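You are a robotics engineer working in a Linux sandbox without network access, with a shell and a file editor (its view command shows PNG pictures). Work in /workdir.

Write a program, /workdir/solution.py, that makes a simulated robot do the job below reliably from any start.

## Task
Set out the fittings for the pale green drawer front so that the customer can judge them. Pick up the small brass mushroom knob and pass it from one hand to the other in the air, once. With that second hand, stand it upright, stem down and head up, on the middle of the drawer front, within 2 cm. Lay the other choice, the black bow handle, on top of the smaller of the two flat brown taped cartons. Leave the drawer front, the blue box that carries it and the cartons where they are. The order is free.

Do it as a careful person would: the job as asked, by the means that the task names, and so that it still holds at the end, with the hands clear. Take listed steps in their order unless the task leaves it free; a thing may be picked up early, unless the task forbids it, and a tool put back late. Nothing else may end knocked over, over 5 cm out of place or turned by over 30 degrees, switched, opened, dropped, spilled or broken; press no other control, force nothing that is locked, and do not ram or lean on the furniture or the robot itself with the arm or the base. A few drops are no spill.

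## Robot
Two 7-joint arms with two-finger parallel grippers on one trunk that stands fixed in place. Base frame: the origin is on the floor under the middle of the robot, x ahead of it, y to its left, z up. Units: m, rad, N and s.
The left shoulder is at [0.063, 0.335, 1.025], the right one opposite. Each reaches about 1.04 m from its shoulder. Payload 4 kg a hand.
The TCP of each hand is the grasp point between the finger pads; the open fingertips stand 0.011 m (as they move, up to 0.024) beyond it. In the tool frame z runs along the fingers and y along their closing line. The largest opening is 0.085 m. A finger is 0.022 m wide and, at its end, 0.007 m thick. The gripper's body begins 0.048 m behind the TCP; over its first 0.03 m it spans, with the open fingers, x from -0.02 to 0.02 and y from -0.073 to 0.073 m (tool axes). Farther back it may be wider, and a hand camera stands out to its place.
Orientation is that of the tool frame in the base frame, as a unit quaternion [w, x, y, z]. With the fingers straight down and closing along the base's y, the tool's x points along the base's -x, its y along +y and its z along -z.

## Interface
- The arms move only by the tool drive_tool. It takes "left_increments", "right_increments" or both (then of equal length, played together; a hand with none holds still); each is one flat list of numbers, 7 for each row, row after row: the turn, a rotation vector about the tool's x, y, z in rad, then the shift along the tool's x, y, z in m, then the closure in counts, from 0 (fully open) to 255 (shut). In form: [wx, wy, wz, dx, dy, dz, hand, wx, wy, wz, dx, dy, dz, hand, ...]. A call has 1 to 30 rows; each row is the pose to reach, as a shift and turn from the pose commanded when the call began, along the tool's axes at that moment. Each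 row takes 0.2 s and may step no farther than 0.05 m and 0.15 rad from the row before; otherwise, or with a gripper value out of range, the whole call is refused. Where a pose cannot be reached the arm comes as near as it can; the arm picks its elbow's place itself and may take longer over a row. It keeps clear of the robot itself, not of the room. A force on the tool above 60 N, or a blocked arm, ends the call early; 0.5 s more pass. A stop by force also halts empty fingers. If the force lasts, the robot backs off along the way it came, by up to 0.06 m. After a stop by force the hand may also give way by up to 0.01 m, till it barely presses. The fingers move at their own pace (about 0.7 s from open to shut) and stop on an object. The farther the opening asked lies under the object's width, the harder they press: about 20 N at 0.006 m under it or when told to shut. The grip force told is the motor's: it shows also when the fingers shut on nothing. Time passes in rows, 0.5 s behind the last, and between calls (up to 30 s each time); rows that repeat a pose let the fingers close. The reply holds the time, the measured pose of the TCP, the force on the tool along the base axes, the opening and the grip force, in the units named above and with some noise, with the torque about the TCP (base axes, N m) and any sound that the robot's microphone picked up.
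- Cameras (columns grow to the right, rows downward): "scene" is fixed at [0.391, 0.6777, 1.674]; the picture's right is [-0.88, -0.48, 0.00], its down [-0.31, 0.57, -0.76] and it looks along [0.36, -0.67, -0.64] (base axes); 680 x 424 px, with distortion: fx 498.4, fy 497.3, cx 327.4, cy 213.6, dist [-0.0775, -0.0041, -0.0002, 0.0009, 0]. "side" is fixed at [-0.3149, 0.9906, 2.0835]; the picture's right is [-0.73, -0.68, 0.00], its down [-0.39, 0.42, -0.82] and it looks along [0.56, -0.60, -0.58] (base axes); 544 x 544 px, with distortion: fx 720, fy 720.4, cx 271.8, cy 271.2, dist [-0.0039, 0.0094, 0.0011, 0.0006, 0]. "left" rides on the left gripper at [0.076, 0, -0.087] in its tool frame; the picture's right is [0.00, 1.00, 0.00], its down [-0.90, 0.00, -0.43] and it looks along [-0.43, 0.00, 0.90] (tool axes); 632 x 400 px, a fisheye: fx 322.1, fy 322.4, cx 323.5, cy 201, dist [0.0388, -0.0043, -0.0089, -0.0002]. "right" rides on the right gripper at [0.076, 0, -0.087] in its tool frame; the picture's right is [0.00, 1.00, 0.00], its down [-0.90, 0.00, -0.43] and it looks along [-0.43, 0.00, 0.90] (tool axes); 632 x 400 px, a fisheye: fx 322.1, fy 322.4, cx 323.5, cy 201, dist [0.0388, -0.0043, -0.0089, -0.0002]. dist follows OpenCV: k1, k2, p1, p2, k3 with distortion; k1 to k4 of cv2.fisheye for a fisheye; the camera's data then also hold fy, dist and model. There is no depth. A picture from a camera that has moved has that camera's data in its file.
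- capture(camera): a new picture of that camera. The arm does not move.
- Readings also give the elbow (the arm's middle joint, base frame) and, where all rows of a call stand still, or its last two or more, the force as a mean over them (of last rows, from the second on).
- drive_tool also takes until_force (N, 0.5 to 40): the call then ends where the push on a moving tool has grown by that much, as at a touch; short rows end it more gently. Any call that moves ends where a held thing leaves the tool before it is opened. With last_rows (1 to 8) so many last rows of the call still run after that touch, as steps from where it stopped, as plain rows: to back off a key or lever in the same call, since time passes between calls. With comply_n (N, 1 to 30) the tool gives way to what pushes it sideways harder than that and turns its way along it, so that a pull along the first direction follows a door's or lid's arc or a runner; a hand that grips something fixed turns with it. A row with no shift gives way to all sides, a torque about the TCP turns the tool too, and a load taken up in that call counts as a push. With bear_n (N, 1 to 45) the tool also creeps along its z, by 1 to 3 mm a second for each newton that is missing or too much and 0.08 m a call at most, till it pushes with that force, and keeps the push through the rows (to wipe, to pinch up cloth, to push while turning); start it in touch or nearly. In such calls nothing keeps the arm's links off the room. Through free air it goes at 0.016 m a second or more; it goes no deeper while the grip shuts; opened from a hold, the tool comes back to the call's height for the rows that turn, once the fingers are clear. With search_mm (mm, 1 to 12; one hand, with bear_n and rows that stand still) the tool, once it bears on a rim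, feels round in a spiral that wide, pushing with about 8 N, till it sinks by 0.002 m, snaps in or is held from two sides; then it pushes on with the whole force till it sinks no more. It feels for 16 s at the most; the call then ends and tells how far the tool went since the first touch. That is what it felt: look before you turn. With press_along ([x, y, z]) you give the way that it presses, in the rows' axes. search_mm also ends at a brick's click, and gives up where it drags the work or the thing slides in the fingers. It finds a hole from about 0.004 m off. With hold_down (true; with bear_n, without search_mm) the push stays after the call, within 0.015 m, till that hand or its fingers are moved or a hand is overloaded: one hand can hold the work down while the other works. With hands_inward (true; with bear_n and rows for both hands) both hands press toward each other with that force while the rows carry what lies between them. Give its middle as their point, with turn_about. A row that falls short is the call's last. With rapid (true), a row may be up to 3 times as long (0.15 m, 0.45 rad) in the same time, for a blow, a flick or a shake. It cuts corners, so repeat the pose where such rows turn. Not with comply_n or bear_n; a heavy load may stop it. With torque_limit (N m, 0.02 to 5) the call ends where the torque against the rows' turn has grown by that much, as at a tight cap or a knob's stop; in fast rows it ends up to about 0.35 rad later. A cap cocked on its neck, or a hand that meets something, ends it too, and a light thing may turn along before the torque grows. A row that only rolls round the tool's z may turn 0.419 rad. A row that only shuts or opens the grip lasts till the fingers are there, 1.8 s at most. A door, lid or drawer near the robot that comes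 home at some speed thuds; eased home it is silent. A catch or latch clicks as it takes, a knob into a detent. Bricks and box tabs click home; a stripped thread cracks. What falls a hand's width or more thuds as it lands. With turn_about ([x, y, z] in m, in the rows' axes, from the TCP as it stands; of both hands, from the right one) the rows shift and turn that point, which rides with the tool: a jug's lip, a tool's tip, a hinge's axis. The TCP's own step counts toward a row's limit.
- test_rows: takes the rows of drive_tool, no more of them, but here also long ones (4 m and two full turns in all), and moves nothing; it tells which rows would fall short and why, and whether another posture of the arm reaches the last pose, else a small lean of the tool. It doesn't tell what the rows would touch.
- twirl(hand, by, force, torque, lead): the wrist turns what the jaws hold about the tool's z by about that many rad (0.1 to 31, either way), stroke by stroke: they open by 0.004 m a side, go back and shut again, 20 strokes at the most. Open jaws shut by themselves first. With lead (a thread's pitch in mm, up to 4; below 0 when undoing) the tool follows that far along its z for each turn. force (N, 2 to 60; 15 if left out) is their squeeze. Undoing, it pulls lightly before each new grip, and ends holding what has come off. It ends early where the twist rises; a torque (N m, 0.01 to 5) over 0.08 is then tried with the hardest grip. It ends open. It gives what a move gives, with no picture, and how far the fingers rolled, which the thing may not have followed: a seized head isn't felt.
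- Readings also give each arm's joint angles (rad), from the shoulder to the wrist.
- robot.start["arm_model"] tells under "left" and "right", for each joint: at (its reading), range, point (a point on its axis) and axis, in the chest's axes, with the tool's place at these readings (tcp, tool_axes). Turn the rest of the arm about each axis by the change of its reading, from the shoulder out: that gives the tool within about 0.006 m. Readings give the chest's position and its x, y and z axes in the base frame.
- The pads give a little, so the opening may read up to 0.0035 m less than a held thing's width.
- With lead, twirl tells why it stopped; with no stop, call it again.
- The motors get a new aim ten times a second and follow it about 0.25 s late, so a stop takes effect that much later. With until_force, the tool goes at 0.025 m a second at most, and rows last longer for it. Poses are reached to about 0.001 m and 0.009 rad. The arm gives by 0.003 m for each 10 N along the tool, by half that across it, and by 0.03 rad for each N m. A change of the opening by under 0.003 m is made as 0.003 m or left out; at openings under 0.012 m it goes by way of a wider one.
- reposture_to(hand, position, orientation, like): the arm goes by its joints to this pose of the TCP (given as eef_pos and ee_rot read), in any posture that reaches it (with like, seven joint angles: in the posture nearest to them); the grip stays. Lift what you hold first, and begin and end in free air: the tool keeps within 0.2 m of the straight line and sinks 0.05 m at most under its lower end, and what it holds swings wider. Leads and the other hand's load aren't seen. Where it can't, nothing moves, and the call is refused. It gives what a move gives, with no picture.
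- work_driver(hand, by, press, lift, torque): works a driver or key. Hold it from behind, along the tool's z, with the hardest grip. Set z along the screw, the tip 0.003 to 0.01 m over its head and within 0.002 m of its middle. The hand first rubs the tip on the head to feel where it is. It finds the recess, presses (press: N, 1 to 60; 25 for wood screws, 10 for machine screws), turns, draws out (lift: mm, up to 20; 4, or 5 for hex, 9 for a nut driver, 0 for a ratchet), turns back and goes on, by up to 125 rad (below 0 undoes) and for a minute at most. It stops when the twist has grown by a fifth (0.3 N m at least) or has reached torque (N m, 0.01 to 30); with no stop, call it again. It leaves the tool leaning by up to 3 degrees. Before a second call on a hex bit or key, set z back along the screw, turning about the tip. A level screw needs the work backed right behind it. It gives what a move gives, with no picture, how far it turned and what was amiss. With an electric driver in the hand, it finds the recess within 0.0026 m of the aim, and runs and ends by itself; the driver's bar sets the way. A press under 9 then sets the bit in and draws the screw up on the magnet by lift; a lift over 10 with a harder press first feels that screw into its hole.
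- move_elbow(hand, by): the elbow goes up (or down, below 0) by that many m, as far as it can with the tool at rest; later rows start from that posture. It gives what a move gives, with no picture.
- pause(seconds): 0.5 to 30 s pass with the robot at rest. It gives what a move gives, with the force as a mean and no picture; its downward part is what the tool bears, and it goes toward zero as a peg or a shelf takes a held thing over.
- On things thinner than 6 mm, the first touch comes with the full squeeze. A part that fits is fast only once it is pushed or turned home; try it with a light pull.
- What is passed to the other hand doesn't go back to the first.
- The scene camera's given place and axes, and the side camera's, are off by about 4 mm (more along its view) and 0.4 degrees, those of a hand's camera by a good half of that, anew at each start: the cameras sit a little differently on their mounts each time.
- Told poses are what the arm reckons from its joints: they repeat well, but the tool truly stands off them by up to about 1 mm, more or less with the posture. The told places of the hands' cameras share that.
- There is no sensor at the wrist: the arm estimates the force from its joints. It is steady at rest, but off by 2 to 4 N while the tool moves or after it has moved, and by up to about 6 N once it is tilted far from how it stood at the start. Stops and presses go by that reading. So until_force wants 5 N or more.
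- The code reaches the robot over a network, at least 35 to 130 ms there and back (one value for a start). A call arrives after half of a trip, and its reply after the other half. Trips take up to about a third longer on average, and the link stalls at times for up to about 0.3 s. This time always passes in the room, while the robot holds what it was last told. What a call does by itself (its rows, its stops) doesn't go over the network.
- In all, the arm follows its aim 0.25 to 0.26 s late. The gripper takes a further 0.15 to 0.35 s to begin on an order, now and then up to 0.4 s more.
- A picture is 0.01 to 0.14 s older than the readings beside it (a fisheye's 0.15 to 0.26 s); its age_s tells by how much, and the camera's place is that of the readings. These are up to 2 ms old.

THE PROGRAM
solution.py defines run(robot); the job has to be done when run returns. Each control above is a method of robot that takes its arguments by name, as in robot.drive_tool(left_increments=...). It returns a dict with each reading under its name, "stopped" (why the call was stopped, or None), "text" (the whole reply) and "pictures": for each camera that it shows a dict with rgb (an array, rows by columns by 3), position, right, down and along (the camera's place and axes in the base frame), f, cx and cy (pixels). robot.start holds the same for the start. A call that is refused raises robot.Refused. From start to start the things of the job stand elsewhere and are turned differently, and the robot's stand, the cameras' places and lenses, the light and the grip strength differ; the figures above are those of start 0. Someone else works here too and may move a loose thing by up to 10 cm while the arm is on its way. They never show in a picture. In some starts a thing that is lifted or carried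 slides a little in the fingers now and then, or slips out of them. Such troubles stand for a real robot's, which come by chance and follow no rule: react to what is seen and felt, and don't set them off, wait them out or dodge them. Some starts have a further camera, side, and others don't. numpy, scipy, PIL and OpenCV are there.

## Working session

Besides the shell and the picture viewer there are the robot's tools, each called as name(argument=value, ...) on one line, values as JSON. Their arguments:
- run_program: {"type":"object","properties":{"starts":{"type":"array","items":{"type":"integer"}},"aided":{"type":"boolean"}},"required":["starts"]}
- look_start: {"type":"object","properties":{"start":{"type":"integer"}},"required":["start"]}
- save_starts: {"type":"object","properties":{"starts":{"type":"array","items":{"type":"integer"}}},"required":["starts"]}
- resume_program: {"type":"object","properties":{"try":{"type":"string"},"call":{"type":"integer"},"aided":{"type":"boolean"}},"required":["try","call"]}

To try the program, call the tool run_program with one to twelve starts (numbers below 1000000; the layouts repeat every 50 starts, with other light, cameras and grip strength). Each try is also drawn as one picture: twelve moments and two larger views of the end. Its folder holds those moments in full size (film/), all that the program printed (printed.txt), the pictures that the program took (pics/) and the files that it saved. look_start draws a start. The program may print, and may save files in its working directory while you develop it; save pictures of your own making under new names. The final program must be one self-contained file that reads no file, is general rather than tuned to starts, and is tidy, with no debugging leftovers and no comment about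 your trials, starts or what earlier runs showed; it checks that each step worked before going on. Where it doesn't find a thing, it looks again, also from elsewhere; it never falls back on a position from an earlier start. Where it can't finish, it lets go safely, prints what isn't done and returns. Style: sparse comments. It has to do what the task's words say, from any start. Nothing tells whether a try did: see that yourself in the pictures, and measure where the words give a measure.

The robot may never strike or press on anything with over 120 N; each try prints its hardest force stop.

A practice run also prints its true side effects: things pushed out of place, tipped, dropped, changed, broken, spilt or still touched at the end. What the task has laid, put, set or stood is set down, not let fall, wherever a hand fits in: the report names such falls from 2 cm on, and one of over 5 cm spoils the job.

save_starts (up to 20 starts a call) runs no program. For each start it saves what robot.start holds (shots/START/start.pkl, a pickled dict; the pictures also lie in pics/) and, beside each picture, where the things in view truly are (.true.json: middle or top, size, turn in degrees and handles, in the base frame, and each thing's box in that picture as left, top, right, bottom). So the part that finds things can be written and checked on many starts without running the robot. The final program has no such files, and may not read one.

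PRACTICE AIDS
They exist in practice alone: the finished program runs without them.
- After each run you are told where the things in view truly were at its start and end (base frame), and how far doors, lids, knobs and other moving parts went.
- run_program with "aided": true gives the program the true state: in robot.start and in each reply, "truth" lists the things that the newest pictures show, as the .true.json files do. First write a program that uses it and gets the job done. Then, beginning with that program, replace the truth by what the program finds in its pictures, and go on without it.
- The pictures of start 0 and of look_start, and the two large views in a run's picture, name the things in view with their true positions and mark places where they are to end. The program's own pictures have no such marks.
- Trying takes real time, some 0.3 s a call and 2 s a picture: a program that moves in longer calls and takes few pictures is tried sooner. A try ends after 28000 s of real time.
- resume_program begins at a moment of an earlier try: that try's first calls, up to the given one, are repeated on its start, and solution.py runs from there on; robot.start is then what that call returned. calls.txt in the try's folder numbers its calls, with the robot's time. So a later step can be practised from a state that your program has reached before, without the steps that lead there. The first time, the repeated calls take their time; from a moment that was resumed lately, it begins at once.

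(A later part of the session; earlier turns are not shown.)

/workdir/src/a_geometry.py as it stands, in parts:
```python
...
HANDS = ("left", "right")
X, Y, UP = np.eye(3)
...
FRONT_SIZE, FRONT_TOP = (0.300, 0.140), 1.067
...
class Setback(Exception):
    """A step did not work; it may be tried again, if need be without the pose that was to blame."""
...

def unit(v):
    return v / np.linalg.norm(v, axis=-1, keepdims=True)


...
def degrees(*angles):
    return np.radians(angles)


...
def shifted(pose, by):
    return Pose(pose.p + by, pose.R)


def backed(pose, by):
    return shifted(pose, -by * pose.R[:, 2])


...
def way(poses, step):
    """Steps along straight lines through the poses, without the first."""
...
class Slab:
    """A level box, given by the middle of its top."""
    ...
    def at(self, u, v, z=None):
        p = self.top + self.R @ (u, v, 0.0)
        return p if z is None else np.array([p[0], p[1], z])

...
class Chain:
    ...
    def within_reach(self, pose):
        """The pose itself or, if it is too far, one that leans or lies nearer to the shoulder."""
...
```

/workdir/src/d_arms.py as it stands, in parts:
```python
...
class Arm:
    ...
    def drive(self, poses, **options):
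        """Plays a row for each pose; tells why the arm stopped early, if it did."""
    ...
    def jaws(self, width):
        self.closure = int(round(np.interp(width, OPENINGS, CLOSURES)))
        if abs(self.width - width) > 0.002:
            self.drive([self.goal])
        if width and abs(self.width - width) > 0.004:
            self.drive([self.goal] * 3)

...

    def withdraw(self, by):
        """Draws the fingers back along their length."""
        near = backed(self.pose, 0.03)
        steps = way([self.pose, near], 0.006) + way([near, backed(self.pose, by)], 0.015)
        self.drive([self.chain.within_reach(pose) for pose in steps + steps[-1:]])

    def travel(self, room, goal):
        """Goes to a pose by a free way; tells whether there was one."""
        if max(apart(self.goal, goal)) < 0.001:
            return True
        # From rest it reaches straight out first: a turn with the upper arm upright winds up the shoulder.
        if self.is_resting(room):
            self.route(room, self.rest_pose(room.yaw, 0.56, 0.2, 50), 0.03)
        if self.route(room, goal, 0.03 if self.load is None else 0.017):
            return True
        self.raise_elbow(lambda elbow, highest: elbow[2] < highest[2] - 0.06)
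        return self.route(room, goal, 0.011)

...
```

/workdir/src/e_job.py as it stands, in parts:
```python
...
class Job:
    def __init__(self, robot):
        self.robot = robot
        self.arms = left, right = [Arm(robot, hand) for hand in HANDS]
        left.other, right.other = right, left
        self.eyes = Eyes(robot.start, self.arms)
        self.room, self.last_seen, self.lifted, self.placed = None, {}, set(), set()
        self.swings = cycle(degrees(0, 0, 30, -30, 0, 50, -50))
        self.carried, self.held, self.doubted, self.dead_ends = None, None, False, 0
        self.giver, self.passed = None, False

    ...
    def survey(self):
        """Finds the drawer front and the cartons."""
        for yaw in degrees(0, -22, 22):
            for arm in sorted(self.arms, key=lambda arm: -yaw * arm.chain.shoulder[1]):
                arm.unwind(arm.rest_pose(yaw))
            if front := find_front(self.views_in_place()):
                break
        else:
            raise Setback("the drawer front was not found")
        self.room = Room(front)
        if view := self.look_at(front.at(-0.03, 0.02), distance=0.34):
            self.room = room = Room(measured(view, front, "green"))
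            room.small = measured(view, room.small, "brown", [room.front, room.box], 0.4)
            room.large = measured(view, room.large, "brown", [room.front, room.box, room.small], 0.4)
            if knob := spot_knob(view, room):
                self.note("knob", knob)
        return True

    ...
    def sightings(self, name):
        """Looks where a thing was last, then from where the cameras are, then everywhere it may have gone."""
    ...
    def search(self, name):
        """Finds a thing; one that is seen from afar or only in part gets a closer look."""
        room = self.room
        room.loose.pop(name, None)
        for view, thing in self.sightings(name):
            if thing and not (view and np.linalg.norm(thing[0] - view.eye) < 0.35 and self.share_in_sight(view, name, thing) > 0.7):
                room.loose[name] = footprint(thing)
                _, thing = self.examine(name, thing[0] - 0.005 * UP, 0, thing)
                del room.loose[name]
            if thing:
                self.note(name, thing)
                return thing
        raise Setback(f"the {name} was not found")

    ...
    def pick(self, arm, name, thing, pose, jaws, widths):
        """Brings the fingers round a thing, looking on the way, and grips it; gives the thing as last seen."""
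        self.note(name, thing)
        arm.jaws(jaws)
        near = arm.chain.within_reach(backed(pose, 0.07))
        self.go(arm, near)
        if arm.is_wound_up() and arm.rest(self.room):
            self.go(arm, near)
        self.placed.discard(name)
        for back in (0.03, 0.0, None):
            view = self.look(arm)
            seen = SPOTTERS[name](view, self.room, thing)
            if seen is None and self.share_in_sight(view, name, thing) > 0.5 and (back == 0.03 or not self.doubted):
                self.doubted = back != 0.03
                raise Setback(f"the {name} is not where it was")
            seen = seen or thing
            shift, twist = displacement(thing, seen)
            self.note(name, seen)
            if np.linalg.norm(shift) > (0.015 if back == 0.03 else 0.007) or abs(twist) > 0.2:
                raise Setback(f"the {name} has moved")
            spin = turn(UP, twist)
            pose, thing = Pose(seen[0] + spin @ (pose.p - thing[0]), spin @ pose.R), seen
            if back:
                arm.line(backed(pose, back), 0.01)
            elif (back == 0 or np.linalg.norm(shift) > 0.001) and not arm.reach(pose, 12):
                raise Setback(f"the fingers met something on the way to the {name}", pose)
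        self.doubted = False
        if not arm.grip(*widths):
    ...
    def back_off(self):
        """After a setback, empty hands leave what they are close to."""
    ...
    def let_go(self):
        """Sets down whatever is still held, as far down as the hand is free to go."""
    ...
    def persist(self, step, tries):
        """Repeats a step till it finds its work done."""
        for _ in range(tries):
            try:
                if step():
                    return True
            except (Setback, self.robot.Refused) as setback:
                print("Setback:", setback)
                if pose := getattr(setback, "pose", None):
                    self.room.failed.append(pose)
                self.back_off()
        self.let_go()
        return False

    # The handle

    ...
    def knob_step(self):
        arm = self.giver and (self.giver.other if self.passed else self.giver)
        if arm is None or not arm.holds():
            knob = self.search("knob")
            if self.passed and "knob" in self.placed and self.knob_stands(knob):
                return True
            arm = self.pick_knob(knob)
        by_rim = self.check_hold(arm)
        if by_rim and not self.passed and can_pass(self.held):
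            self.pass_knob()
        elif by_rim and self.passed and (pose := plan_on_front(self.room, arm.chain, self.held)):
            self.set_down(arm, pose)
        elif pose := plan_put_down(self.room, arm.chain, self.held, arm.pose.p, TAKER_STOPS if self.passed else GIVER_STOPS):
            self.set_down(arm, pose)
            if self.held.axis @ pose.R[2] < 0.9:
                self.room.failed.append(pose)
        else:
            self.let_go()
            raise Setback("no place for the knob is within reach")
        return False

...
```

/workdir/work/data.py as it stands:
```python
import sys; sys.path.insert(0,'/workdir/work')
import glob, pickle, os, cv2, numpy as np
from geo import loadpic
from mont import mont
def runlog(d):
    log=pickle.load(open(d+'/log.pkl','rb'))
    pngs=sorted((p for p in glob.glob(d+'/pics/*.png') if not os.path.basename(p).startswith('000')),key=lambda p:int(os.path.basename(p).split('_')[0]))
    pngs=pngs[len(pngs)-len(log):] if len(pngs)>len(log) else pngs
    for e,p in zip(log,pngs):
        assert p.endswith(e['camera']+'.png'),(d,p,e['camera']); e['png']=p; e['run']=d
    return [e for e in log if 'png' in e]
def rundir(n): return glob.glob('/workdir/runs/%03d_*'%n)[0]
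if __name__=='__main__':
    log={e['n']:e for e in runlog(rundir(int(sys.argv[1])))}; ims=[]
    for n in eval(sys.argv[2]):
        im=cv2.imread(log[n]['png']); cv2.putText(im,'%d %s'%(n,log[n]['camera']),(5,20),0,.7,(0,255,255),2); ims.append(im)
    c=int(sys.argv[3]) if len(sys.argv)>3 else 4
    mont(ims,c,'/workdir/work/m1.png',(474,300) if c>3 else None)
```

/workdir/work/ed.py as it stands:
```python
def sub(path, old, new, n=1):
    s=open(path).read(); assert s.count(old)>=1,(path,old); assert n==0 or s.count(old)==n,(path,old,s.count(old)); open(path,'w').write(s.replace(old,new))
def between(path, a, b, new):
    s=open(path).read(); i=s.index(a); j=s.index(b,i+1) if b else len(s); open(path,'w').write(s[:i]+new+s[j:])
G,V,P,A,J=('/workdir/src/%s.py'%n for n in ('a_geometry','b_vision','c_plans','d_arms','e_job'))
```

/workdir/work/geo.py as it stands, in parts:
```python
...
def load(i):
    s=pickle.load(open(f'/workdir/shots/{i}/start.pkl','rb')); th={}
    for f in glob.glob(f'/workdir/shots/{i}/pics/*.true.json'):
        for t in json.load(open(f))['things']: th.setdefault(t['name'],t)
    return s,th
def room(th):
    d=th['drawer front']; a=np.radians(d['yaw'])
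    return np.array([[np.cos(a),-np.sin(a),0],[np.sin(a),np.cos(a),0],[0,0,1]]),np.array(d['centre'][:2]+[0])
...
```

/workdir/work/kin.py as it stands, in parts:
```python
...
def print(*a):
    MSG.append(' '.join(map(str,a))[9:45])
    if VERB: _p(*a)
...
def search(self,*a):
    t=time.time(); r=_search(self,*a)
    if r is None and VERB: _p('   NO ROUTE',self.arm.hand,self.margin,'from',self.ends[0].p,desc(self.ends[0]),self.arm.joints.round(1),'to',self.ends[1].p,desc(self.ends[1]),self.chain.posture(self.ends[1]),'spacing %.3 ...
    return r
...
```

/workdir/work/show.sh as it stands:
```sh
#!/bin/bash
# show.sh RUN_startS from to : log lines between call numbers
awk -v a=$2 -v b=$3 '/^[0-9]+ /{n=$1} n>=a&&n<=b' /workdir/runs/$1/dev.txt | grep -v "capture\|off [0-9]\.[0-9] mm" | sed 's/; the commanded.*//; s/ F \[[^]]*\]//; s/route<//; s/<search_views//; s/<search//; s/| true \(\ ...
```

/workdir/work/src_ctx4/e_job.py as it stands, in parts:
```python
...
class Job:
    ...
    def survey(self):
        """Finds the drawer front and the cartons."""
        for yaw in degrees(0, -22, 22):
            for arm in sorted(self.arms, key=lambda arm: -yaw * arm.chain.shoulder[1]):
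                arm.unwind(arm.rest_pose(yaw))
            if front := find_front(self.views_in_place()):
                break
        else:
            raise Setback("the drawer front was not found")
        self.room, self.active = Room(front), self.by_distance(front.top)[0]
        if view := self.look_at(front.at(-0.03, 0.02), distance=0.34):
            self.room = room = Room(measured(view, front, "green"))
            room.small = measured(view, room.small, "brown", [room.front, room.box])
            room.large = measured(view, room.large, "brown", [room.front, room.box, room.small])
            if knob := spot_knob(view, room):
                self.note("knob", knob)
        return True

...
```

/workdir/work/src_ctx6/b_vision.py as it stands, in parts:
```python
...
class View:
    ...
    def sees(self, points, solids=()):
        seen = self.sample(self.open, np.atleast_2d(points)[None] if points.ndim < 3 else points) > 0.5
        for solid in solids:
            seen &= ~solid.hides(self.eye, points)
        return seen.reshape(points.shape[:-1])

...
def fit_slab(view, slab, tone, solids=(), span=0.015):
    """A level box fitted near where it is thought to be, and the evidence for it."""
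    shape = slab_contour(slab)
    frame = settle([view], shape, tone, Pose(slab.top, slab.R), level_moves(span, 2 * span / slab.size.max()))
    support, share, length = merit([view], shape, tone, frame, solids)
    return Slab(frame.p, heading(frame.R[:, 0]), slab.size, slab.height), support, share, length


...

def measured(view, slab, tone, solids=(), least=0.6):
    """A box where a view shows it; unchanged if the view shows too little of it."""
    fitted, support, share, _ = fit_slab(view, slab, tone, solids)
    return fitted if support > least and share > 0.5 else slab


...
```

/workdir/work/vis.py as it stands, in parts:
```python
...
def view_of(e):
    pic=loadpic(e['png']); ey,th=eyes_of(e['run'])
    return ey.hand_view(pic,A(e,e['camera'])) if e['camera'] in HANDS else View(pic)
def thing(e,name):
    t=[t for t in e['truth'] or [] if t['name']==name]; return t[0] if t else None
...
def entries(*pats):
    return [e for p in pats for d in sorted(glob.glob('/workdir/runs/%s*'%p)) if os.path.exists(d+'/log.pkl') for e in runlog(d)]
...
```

```bash
cd /workdir/work; cat > t43.py <<'E'
from vis import *
rows=[]
for e in entries('016','017','018','021'):
    if e['camera'] not in HANDS or not (e['who'].startswith('look<look_at') or e['who'].startswith('look<pass')): continue
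    t=thing(e,'drawer front')
    if not t: continue
    v=view_of(e); S=Slab((*t['centre'][:2],FRONT_TOP),np.radians(t['yaw']),FRONT_SIZE,.018)
    if np.linalg.norm(v.eye-S.top)>.5: continue
    f,sup,sh,ln=fit_slab(v,S,'green')
    ends=[v.sees(np.linspace(S.at(s*.15,-.07),S.at(s*.15,.07),10)).mean() for s in (-1,1)]
    d=v.eye-S.top; rows.append((np.linalg.norm(f.top-S.top)*1e3,sup,sh,*ends,np.degrees(np.arcsin(d[2]/np.linalg.norm(d))),np.linalg.norm(d),'survey' in e['who'],'pass' in e['who'],int(e['run'].split('start')[1])))
R=np.array(rows,float); np.save('/tmp/fr.npy',R)
ok=(R[:,1]>.6)&(R[:,2]>.5); print(len(R),ok.sum())
for r in sorted(R[ok].tolist(),reverse=True)[:25]: print(np.round(r,2))
for name,m in (('survey',R[:,7]>0),('pass',R[:,8]>0)): print(name,np.percentile(R[m],(0,10,50,90,100),axis=0)[:,:7].round(2))
E
python3 t43.py
```

```text
514 336
[17.66  1.04  0.59  0.2   0.4  37.77  0.23  0.    0.   45.  ]
[13.92  1.06  0.61  0.5   0.   39.86  0.22  0.    0.   16.  ]
[12.69  1.06  0.6   0.5   0.   39.89  0.22  0.    0.   16.  ]
[12.15  1.07  0.6   0.4   0.   39.78  0.22  0.    0.   16.  ]
[11.5   0.95  0.6   0.2   0.   27.13  0.28  0.    0.   41.  ]
[11.32  1.08  0.6   0.4   0.   39.88  0.22  0.    0.   16.  ]
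[ 9.97  1.02  0.57  0.    0.   21.34  0.31  0.    0.   33.  ]
[ 9.67  0.93  0.61  0.    0.   26.75  0.26  0.    0.   16.  ]
[ 9.37  0.95  0.6   0.    0.   26.67  0.26  0.    0.   16.  ]
[ 7.94  0.98  0.6   0.1   0.   26.12  0.31  0.    0.   49.  ]
[ 7.18  0.9   0.63  0.    0.   19.54  0.3   0.    0.   25.  ]
[ 6.87  1.02  0.66  0.3   0.   29.62  0.27  0.    0.   24.  ]
[ 6.63  0.99  0.59  0.1   0.   26.63  0.28  0.    0.    8.  ]
[ 6.57  0.98  0.64  0.2   0.   27.91  0.28  0.    0.   41.  ]
[ 6.5   1.04  0.62  0.2   0.   27.74  0.28  0.    0.   34.  ]
[ 6.39  0.93  0.6   0.    0.   26.55  0.26  0.    0.   16.  ]
[ 6.36  0.93  0.59  0.1   0.   25.62  0.3   0.    0.   15.  ]
[ 6.34  0.99  0.57  0.1   0.   26.93  0.29  0.    0.   16.  ]
[ 6.3   0.99  0.57  0.1   0.   26.83  0.29  0.    0.   16.  ]
[ 6.18  1.08  0.62  0.2   0.   27.32  0.29  0.    0.   36.  ]
[ 5.94  0.99  0.57  0.1   0.   26.7   0.29  0.    0.   16.  ]
[ 5.86  1.02  0.62  0.2   0.   27.48  0.28  0.    0.   35.  ]
[ 5.75  0.98  0.57  0.1   0.   26.71  0.29  0.    0.   16.  ]
[ 5.55  0.95  0.6   0.1   0.5  30.48  0.28  0.    0.    9.  ]
[ 5.42  1.01  0.63  0.2   0.   27.68  0.29  0.    0.    8.  ]
survey [[ 0.1   1.04  1.    1.    1.   50.01  0.35]
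 [ 0.82  1.08  1.    1.    1.   50.15  0.35]
 [ 1.74  1.18  1.    1.    1.   50.67  0.36]
 [ 3.19  1.26  1.    1.    1.   51.32  0.36]
 [ 4.46  1.31  1.    1.    1.   52.67  0.37]]
pass [[ 0.25  1.09  0.67  0.6   0.4  35.02  0.24]
 [ 0.48  1.11  0.74  0.7   0.8  37.36  0.25]
 [ 1.05  1.2   0.76  0.7   0.9  38.52  0.25]
 [ 1.93  1.27  0.79  0.9   1.   39.52  0.26]
 [ 2.73  1.31  0.82  0.9   1.   40.95  0.26]]
```

```bash
cd /workdir/work; python3 - <<'E'
import numpy as np
R=np.load('/tmp/fr.npy'); ok=(R[:,1]>.6)&(R[:,6]<.42)
for th in (.62,.65,.67,.7,.75):
    m=ok&(R[:,2]>th); print(th,m.sum(),np.percentile(R[m,0],(50,90,99,100)).round(1), (m&(R[:,8]>0)).sum(),(R[:,8]>0).sum())
E
cat > e44.py <<'E'
from ed import *
sub(V,'''def measured(view, slab, tone, solids=(), least=0.6):
    """A box where a view shows it; unchanged if the view shows too little of it."""
    fitted, support, share, _ = fit_slab(view, slab, tone, solids)
    return fitted if support > least and share > 0.5 else slab''','''def measured(view, slab, tone, solids=()):
    """A box where a view shows it; unchanged if the view shows too little of it, for one that lies in the open."""
    fitted, support, share, _ = fit_slab(view, slab, tone, solids)
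    least_support, least_share = (0.4, 0.5) if solids else (0.6, 0.7)
    return fitted if support > least_support and share > least_share else slab''')
sub(V,'unchanged if the view shows too little of it, for one that lies in the open.','unchanged if the view shows too little of it. Less will do for one under others.')
sub(J,'[room.front, room.box], 0.4)','[room.front, room.box])')
sub(J,'[room.front, room.box, room.small], 0.4)','[room.front, room.box, room.small])')
between(A,'''    def withdraw(self, by):''','''    def travel(''','''    def withdraw(self, by, rise=0.0):
        """Draws the fingers back along their length, if need be after lifting them off what they rest on."""
        start = shifted(self.pose, rise * UP)
        near = backed(start, 0.03)
        steps = [start] * 2 * (rise > 0) + way([start, near], 0.006) + way([near, backed(start, by)], 0.015)
        self.drive([self.chain.within_reach(pose) for pose in steps + steps[-1:]])

''')
sub(J,'''        arm.jaws(jaws)
        arm.withdraw(0.07)
''','''        arm.jaws(jaws)
        arm.withdraw(0.07, rise=0.004)
''')
sub(G,'''def unit(v):''','''class Lost(Exception):
    """A thing is nowhere to be seen."""


def unit(v):''')
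sub(J,'''        room.loose.pop(name, None)
        for view, thing in self.sightings(name):''','''        room.loose.pop(name, None)
        for view, thing in (sighting for _ in range(3) for sighting in self.sightings(name)):''')
sub(J,'''raise Setback(f"the {name} was not found")''','''raise Lost(f"the {name} was not found")''')
sub(J,'''                self.back_off()
        self.let_go()''','''                self.back_off()
            except Lost as loss:
                print("Setback:", loss)
                break
        self.let_go()''')
sub(J,'''                raise Setback(f"the {name} has moved")''','''                self.close_up = seen if name == "knob" and back == 0.03 else None
                raise Setback(f"the {name} has moved")''')
sub(J,'''            knob = self.search("knob")
''','''            knob, self.close_up = self.close_up or self.search("knob"), None
''')
sub(J,'''self.giver, self.passed = None, False''','''self.giver, self.passed, self.close_up = None, False, None''')
E
python3 e44.py; cd ..; work/show.sh 022_start15 24 48 200; work/show.sh 022_start11 24 80 150 | grep -v "spot_\|measured"
```

```text
0.62 258 [1.4 2.9 6.3 7.2] 48 48
0.65 224 [1.4 2.6 4.4 6.9] 48 48
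0.67 218 [1.4 2.6 4.1 4.9] 48 48
0.7 215 [1.4 2.6 4.2 4.9] 47 48
0.75 184 [1.4 2.5 4.2 4.9] 31 48
24 t44 L jaws<_drop_once<set_down 1 [0.678, 0.382, 1.029] q [-0.2, 0.4, -0.1, 1.8, 0.1, 0.3, 0.2] w43.5   
!! Setback: dropped on purpose
26 t48 L go<look_at 5 [0.568, 0.374, 1.108] q [-0.1, 0.1, -0.1, 1.8, -0.0, 0.6, 0.0] w43.5   
   measured [0.3  0.14] kept err [ 0.3 -2.3]
   spot_knob  at [0.65  0.373 0.933] tilt 0 az 0 | err [-4.5  0.3  0. ] T[0.655, 0.373, 0.933] tilt 180 yaw 45.0 [[1.02, 1.0]]
28 t52 L go<pick 7 [0.65, 0.373, 1.022] q [-0.1, 0.7, -0.0, 0.9, 0.0, 1.5, 0.1] w43.5   cpu 2.0
   spot_knob guess None T[0.655, 0.373, 0.933] tilt 180 yaw 45.0 [[0.4, 0.52]]
!! Setback: the knob is not where it was
30 t54 L go<look_at 9 [0.552, 0.308, 1.062] q [0.7, 0.2, 0.4, 1.8, 0.6, 0.8, -1.2] w43.5   
   measured [0.3  0.14] kept err [ 0.3 -2.3]
   spot_knob  at [0.656 0.374 0.933] tilt 180 az 0 | err [0.6 0.9 0. ] T[0.655, 0.373, 0.933] tilt 180 yaw 45.0 [[1.1, 1.0]]
32 t58 L go<pick 9 [0.656, 0.374, 1.013] q [-0.1, 0.7, -0.0, 0.9, 0.0, 1.5, 0.1] w43.5   
   spot_knob guess None T[0.655, 0.373, 0.933] tilt 180 yaw 45.0 [[0.63, 0.39]]
34 t60 L line<pick<pick_knob 5 [0.656, 0.374, 0.974] q [-0.1, 0.8, -0.0, 1.0, 0.0, 1.4, 0.1] w43.5   
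   spot_knob guess None T[0.655, 0.373, 0.933] tilt 180 yaw 45.0 [[1.17, 0.18]]
36 t63 L touch<reach<pick<pick_knob 9 [0.656, 0.374, 0.943] q [-0.1, 0.8, -0.0, 1.0, 0.0, 1.3, 0.1] w43.5   
   spot_knob guess None T[0.655, 0.373, 0.933] tilt 180 yaw 45.0 [[0.0, 0.0]]
38 t64 L jaws<grip<pick<pick_knob 1 [0.656, 0.374, 0.943] q [-0.1, 0.8, -0.0, 1.0, 0.0, 1.3, 0.1] w31.7   
39 t65 L grip<pick<pick_knob 2 [0.656, 0.374, 0.943] q [-0.1, 0.8, -0.0, 1.0, 0.0, 1.3, 0.1] w31.7   
   spot_held_knob guess None T[0.655, 0.374, 0.933] tilt 180 yaw 46.0 [[0.67, 0.14], [0.75, 0.13]]
41 t68 R jaws<pass_knob 1 [0.478, -0.397, 1.305] q [-0.2, -0.4, 0.0, 1.8, -0.0, 0.7, 0.1] w48.3   
42 t69 R pass_knob 6 [0.615, -0.419, 1.224] q [-0.2, 0.1, 0.0, 1.4, -0.0, 0.9, 0.0] w48.0   
43 t73 R pass_knob 14 [0.665, 0.023, 1.158] q [-0.1, 0.5, -0.9, 1.8, -0.7, -0.5, -0.8] w48.3   
   measured [0.3  0.14] moved [0.8 3.5] yaw 0.1 err [1.  1.2]
45 t75 L line<carry<_drop_once<pass_knob 7 [0.636, 0.375, 0.962] q [-0.1, 0.7, -0.0, 1.1, 0.0, 1.3, 0.1] w31.7   
46 t80 L go<carry 22 [0.747, 0.089, 1.133] q [-0.5, 1.1, -0.9, 1.1, -0.8, 1.0, 1.5] w31.7   
47 t82 R line<pass_knob 6 [0.706, 0.047, 1.145] q [-0.0, 0.6, -0.9, 1.7, -0.7, -0.5, -0.7] w48.3   
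   spot_held_knob guess at [0.75  0.079 1.131] tilt 96 az -76 hold [-0.5 -0.1 19. ] a-90 ay-0.00 | err [-0.3  0.2  0.5] T[0.75, 0.079, 1.131] tilt 96 yaw 12.0 [[0.96, 0.86], [0.99, 0.86]]
24 t46 L jaws<_drop_once<set_down 1 [0.763, 0.306, 1.121] q [-0.1, 0.4, -0.2, 1.8, -0.2, -0.3, -0.1] w43.6   
!! Setback: dropped on purpose
26 t50 L go<look_at 7 [0.626, 0.352, 1.11] q [-1.1, 0.4, -1.2, 1.8, 0.2, 0.4, 0.3] w43.6   
28 t54 L go<pick 8 [0.762, 0.501, 1.031] q [-1.0, 1.3, -1.4, 0.9, 0.3, 1.1, 1.2] w43.6   cpu 1.7
30 t56 L line<pick<pick_knob 5 [0.784, 0.476, 1.012] q [-0.9, 1.3, -1.4, 0.9, 0.3, 1.0, 1.2] w43.6   
32 t59 L touch<reach<pick<pick_knob 9 [0.801, 0.455, 0.997] q [-0.9, 1.3, -1.4, 0.9, 0.4, 0.9, 1.1] w43.6   
34 t61 L touch<reach<pick<pick_knob 4 [0.801, 0.454, 0.997] q [-0.9, 1.3, -1.4, 0.8, 0.3, 1.1, 1.2] w43.6   
35 t62 L jaws<grip<pick<pick_knob 1 [0.801, 0.454, 0.997] q [-0.9, 1.3, -1.4, 0.8, 0.3, 1.1, 1.2] w31.6   
36 t63 L grip<pick<pick_knob 2 [0.801, 0.454, 0.997] q [-0.9, 1.3, -1.4, 0.8, 0.3, 1.1, 1.2] w31.6   
38 t66 L line<carry<_drop_once<set_down 5 [0.801, 0.454, 1.015] q [-0.9, 1.3, -1.4, 0.8, 0.3, 1.1, 1.2] w31.6   
39 t73 L go<carry 30 [0.59, -0.044, 0.907] q [-0.3, 1.1, -1.1, 1.8, 0.3, -0.1, 0.8] w31.6   
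40 t74 L go<carry 1 [0.59, -0.044, 0.908] q [-0.3, 1.1, -1.1, 1.8, 0.3, -0.1, 0.8] w31.6   
42 t77 L touch<lower<set_down 10 [0.59, -0.044, 0.892] q [-0.3, 1.1, -1.0, 1.8, 0.3, -0.1, 0.8] w31.6 STOP stopped in row 9 (left hand): force
44 t79 L jaws<lower<set_down 1 [0.59, -0.044, 0.892] q [-0.3, 1.1, -1.0, 1.8, 0.3, -0.1, 0.8] w44.0   
45 t81 L withdraw<lower<set_down 9 [0.567, 0.012, 0.927] q [-0.5, 1.1, -1.1, 1.9, 0.4, -0.0, 0.8] w44.0   
46 t85 L go<look_at 11 [0.466, -0.04, 0.991] q [0.9, 0.4, -0.2, 1.9, -2.1, -0.8, 1.4] w44.0   
48 t93 L go<pick 23 [0.601, -0.061, 0.966] q [0.6, 1.1, -0.4, 0.2, 0.4, 1.9, 0.4] w44.0   cpu 1.8
50 t96 L line<pick<pick_knob 6 [0.597, -0.055, 0.926] q [0.6, 1.2, -0.3, 0.2, 0.4, 1.9, 0.4] w44.0   
52 t98 L touch<reach<pick<pick_knob 9 [0.595, -0.051, 0.897] q [0.6, 1.2, -0.4, 0.3, 0.4, 1.8, 0.4] w44.0   
54 t100 L jaws<grip<pick<pick_knob 1 [0.595, -0.05, 0.896] q [0.6, 1.2, -0.3, 0.3, 0.4, 1.8, 0.4] w31.6   
55 t101 L grip<pick<pick_knob 2 [0.595, -0.05, 0.896] q [0.6, 1.2, -0.3, 0.3, 0.4, 1.8, 0.4] w31.6   
57 t103 L line<carry<_drop_once<set_down 5 [0.595, -0.051, 0.915] q [0.6, 1.2, -0.3, 0.2, 0.4, 1.9, 0.4] w31.6   
58 t107 L go<carry 15 [0.579, -0.05, 0.91] q [1.7, 1.1, 1.2, 1.9, 0.4, -0.0, -1.6] w31.6   
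60 t110 L touch<lower<set_down 10 [0.58, -0.049, 0.892] q [1.7, 1.2, 1.2, 1.9, 0.4, -0.0, -1.6] w31.6 STOP stopped in row 10 (left hand): force
62 t113 L jaws<lower<set_down 1 [0.58, -0.049, 0.892] q [1.7, 1.2, 1.2, 1.9, 0.4, -0.0, -1.6] w44.0   
63 t119 L withdraw<lower<set_down 9 [0.518, -0.048, 0.924] q [1.6, 0.8, 0.8, 2.0, -1.6, -0.4, 0.5] w44.0   
64 t123 L go<look_at 11 [0.538, 0.068, 0.992] q [-0.6, 0.7, -1.3, 1.8, 0.4, 0.5, 0.5] w44.0   
66 t128 L go<pick 9 [0.592, -0.049, 0.974] q [0.5, 1.0, -0.6, 0.6, 0.5, 1.6, -0.2] w44.0   cpu 2.0
68 t130 L line<pick<pick_knob 6 [0.592, -0.049, 0.933] q [0.4, 1.0, -0.6, 0.7, 0.5, 1.5, -0.2] w44.0   
70 t132 L touch<reach<pick<pick_knob 9 [0.592, -0.05, 0.902] q [0.4, 1.0, -0.6, 0.8, 0.5, 1.4, -0.2] w44.0   
72 t134 L jaws<grip<pick<pick_knob 1 [0.592, -0.05, 0.903] q [0.4, 1.0, -0.6, 0.8, 0.5, 1.4, -0.2] w31.6   
73 t135 L grip<pick<pick_knob 2 [0.592, -0.05, 0.903] q [0.4, 1.0, -0.6, 0.8, 0.5, 1.4, -0.2] w31.6   
75 t138 R jaws<pass_knob 1 [0.479, -0.397, 1.305] q [-0.2, -0.4, 0.0, 1.8, -0.0, 0.7, 0.0] w48.4   
76 t140 R pass_knob 6 [0.617, -0.416, 1.224] q [-0.2, 0.1, 0.0, 1.4, -0.0, 0.9, 0.0] w48.4   
   NO ROUTE right 0.03 spacing -0.037 t0.0
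   NO ROUTE right 0.011 spacing -0.037 t0.0
77 t141 R rest<carry 6 [0.479, -0.396, 1.306] q [-0.2, -0.4, 0.0, 1.8, -0.0, 0.7, 0.0] w48.4   
78 t143 L line<carry<_drop_once<pass_knob 5 [0.592, -0.049, 0.921] q [0.4, 1.0, -0.6, 0.7, 0.5, 1.5, -0.2] w31.6   
79 t149 L go<carry 25 [0.794, 0.238, 1.139] q [-0.5, 0.9, -1.0, 0.9, 0.2, 1.0, 0.6] w31.6   
80 t151 R go<pass_knob 6 [0.617, -0.417, 1.225] q [-0.1, 0.1, 0.0, 1.4, -0.0, 0.9, 0.0] w48.0   
```

```bash
cd /workdir; wc -l src/*.py; cat work/build.sh
```

```text
  444 src/a_geometry.py
  415 src/b_vision.py
  337 src/c_plans.py
  251 src/d_arms.py
  377 src/e_job.py
 1824 total
#!/bin/bash
cd /workdir
case $1 in
 truth) cat src/a_geometry.py src/c_plans.py src/d_arms.py src/e_job.py work/truth_eyes.py work/devlog.py > solution.py;;
 dev) cat src/a_geometry.py src/b_vision.py src/c_plans.py src/d_arms.py src/e_job.py $2 work/devlog.py > solution.py;;
 *) cat src/a_geometry.py src/b_vision.py src/c_plans.py src/d_arms.py src/e_job.py > solution.py;;
esac
python3 -c "import ast;ast.parse(open('solution.py').read())" && wc -l solution.py
```

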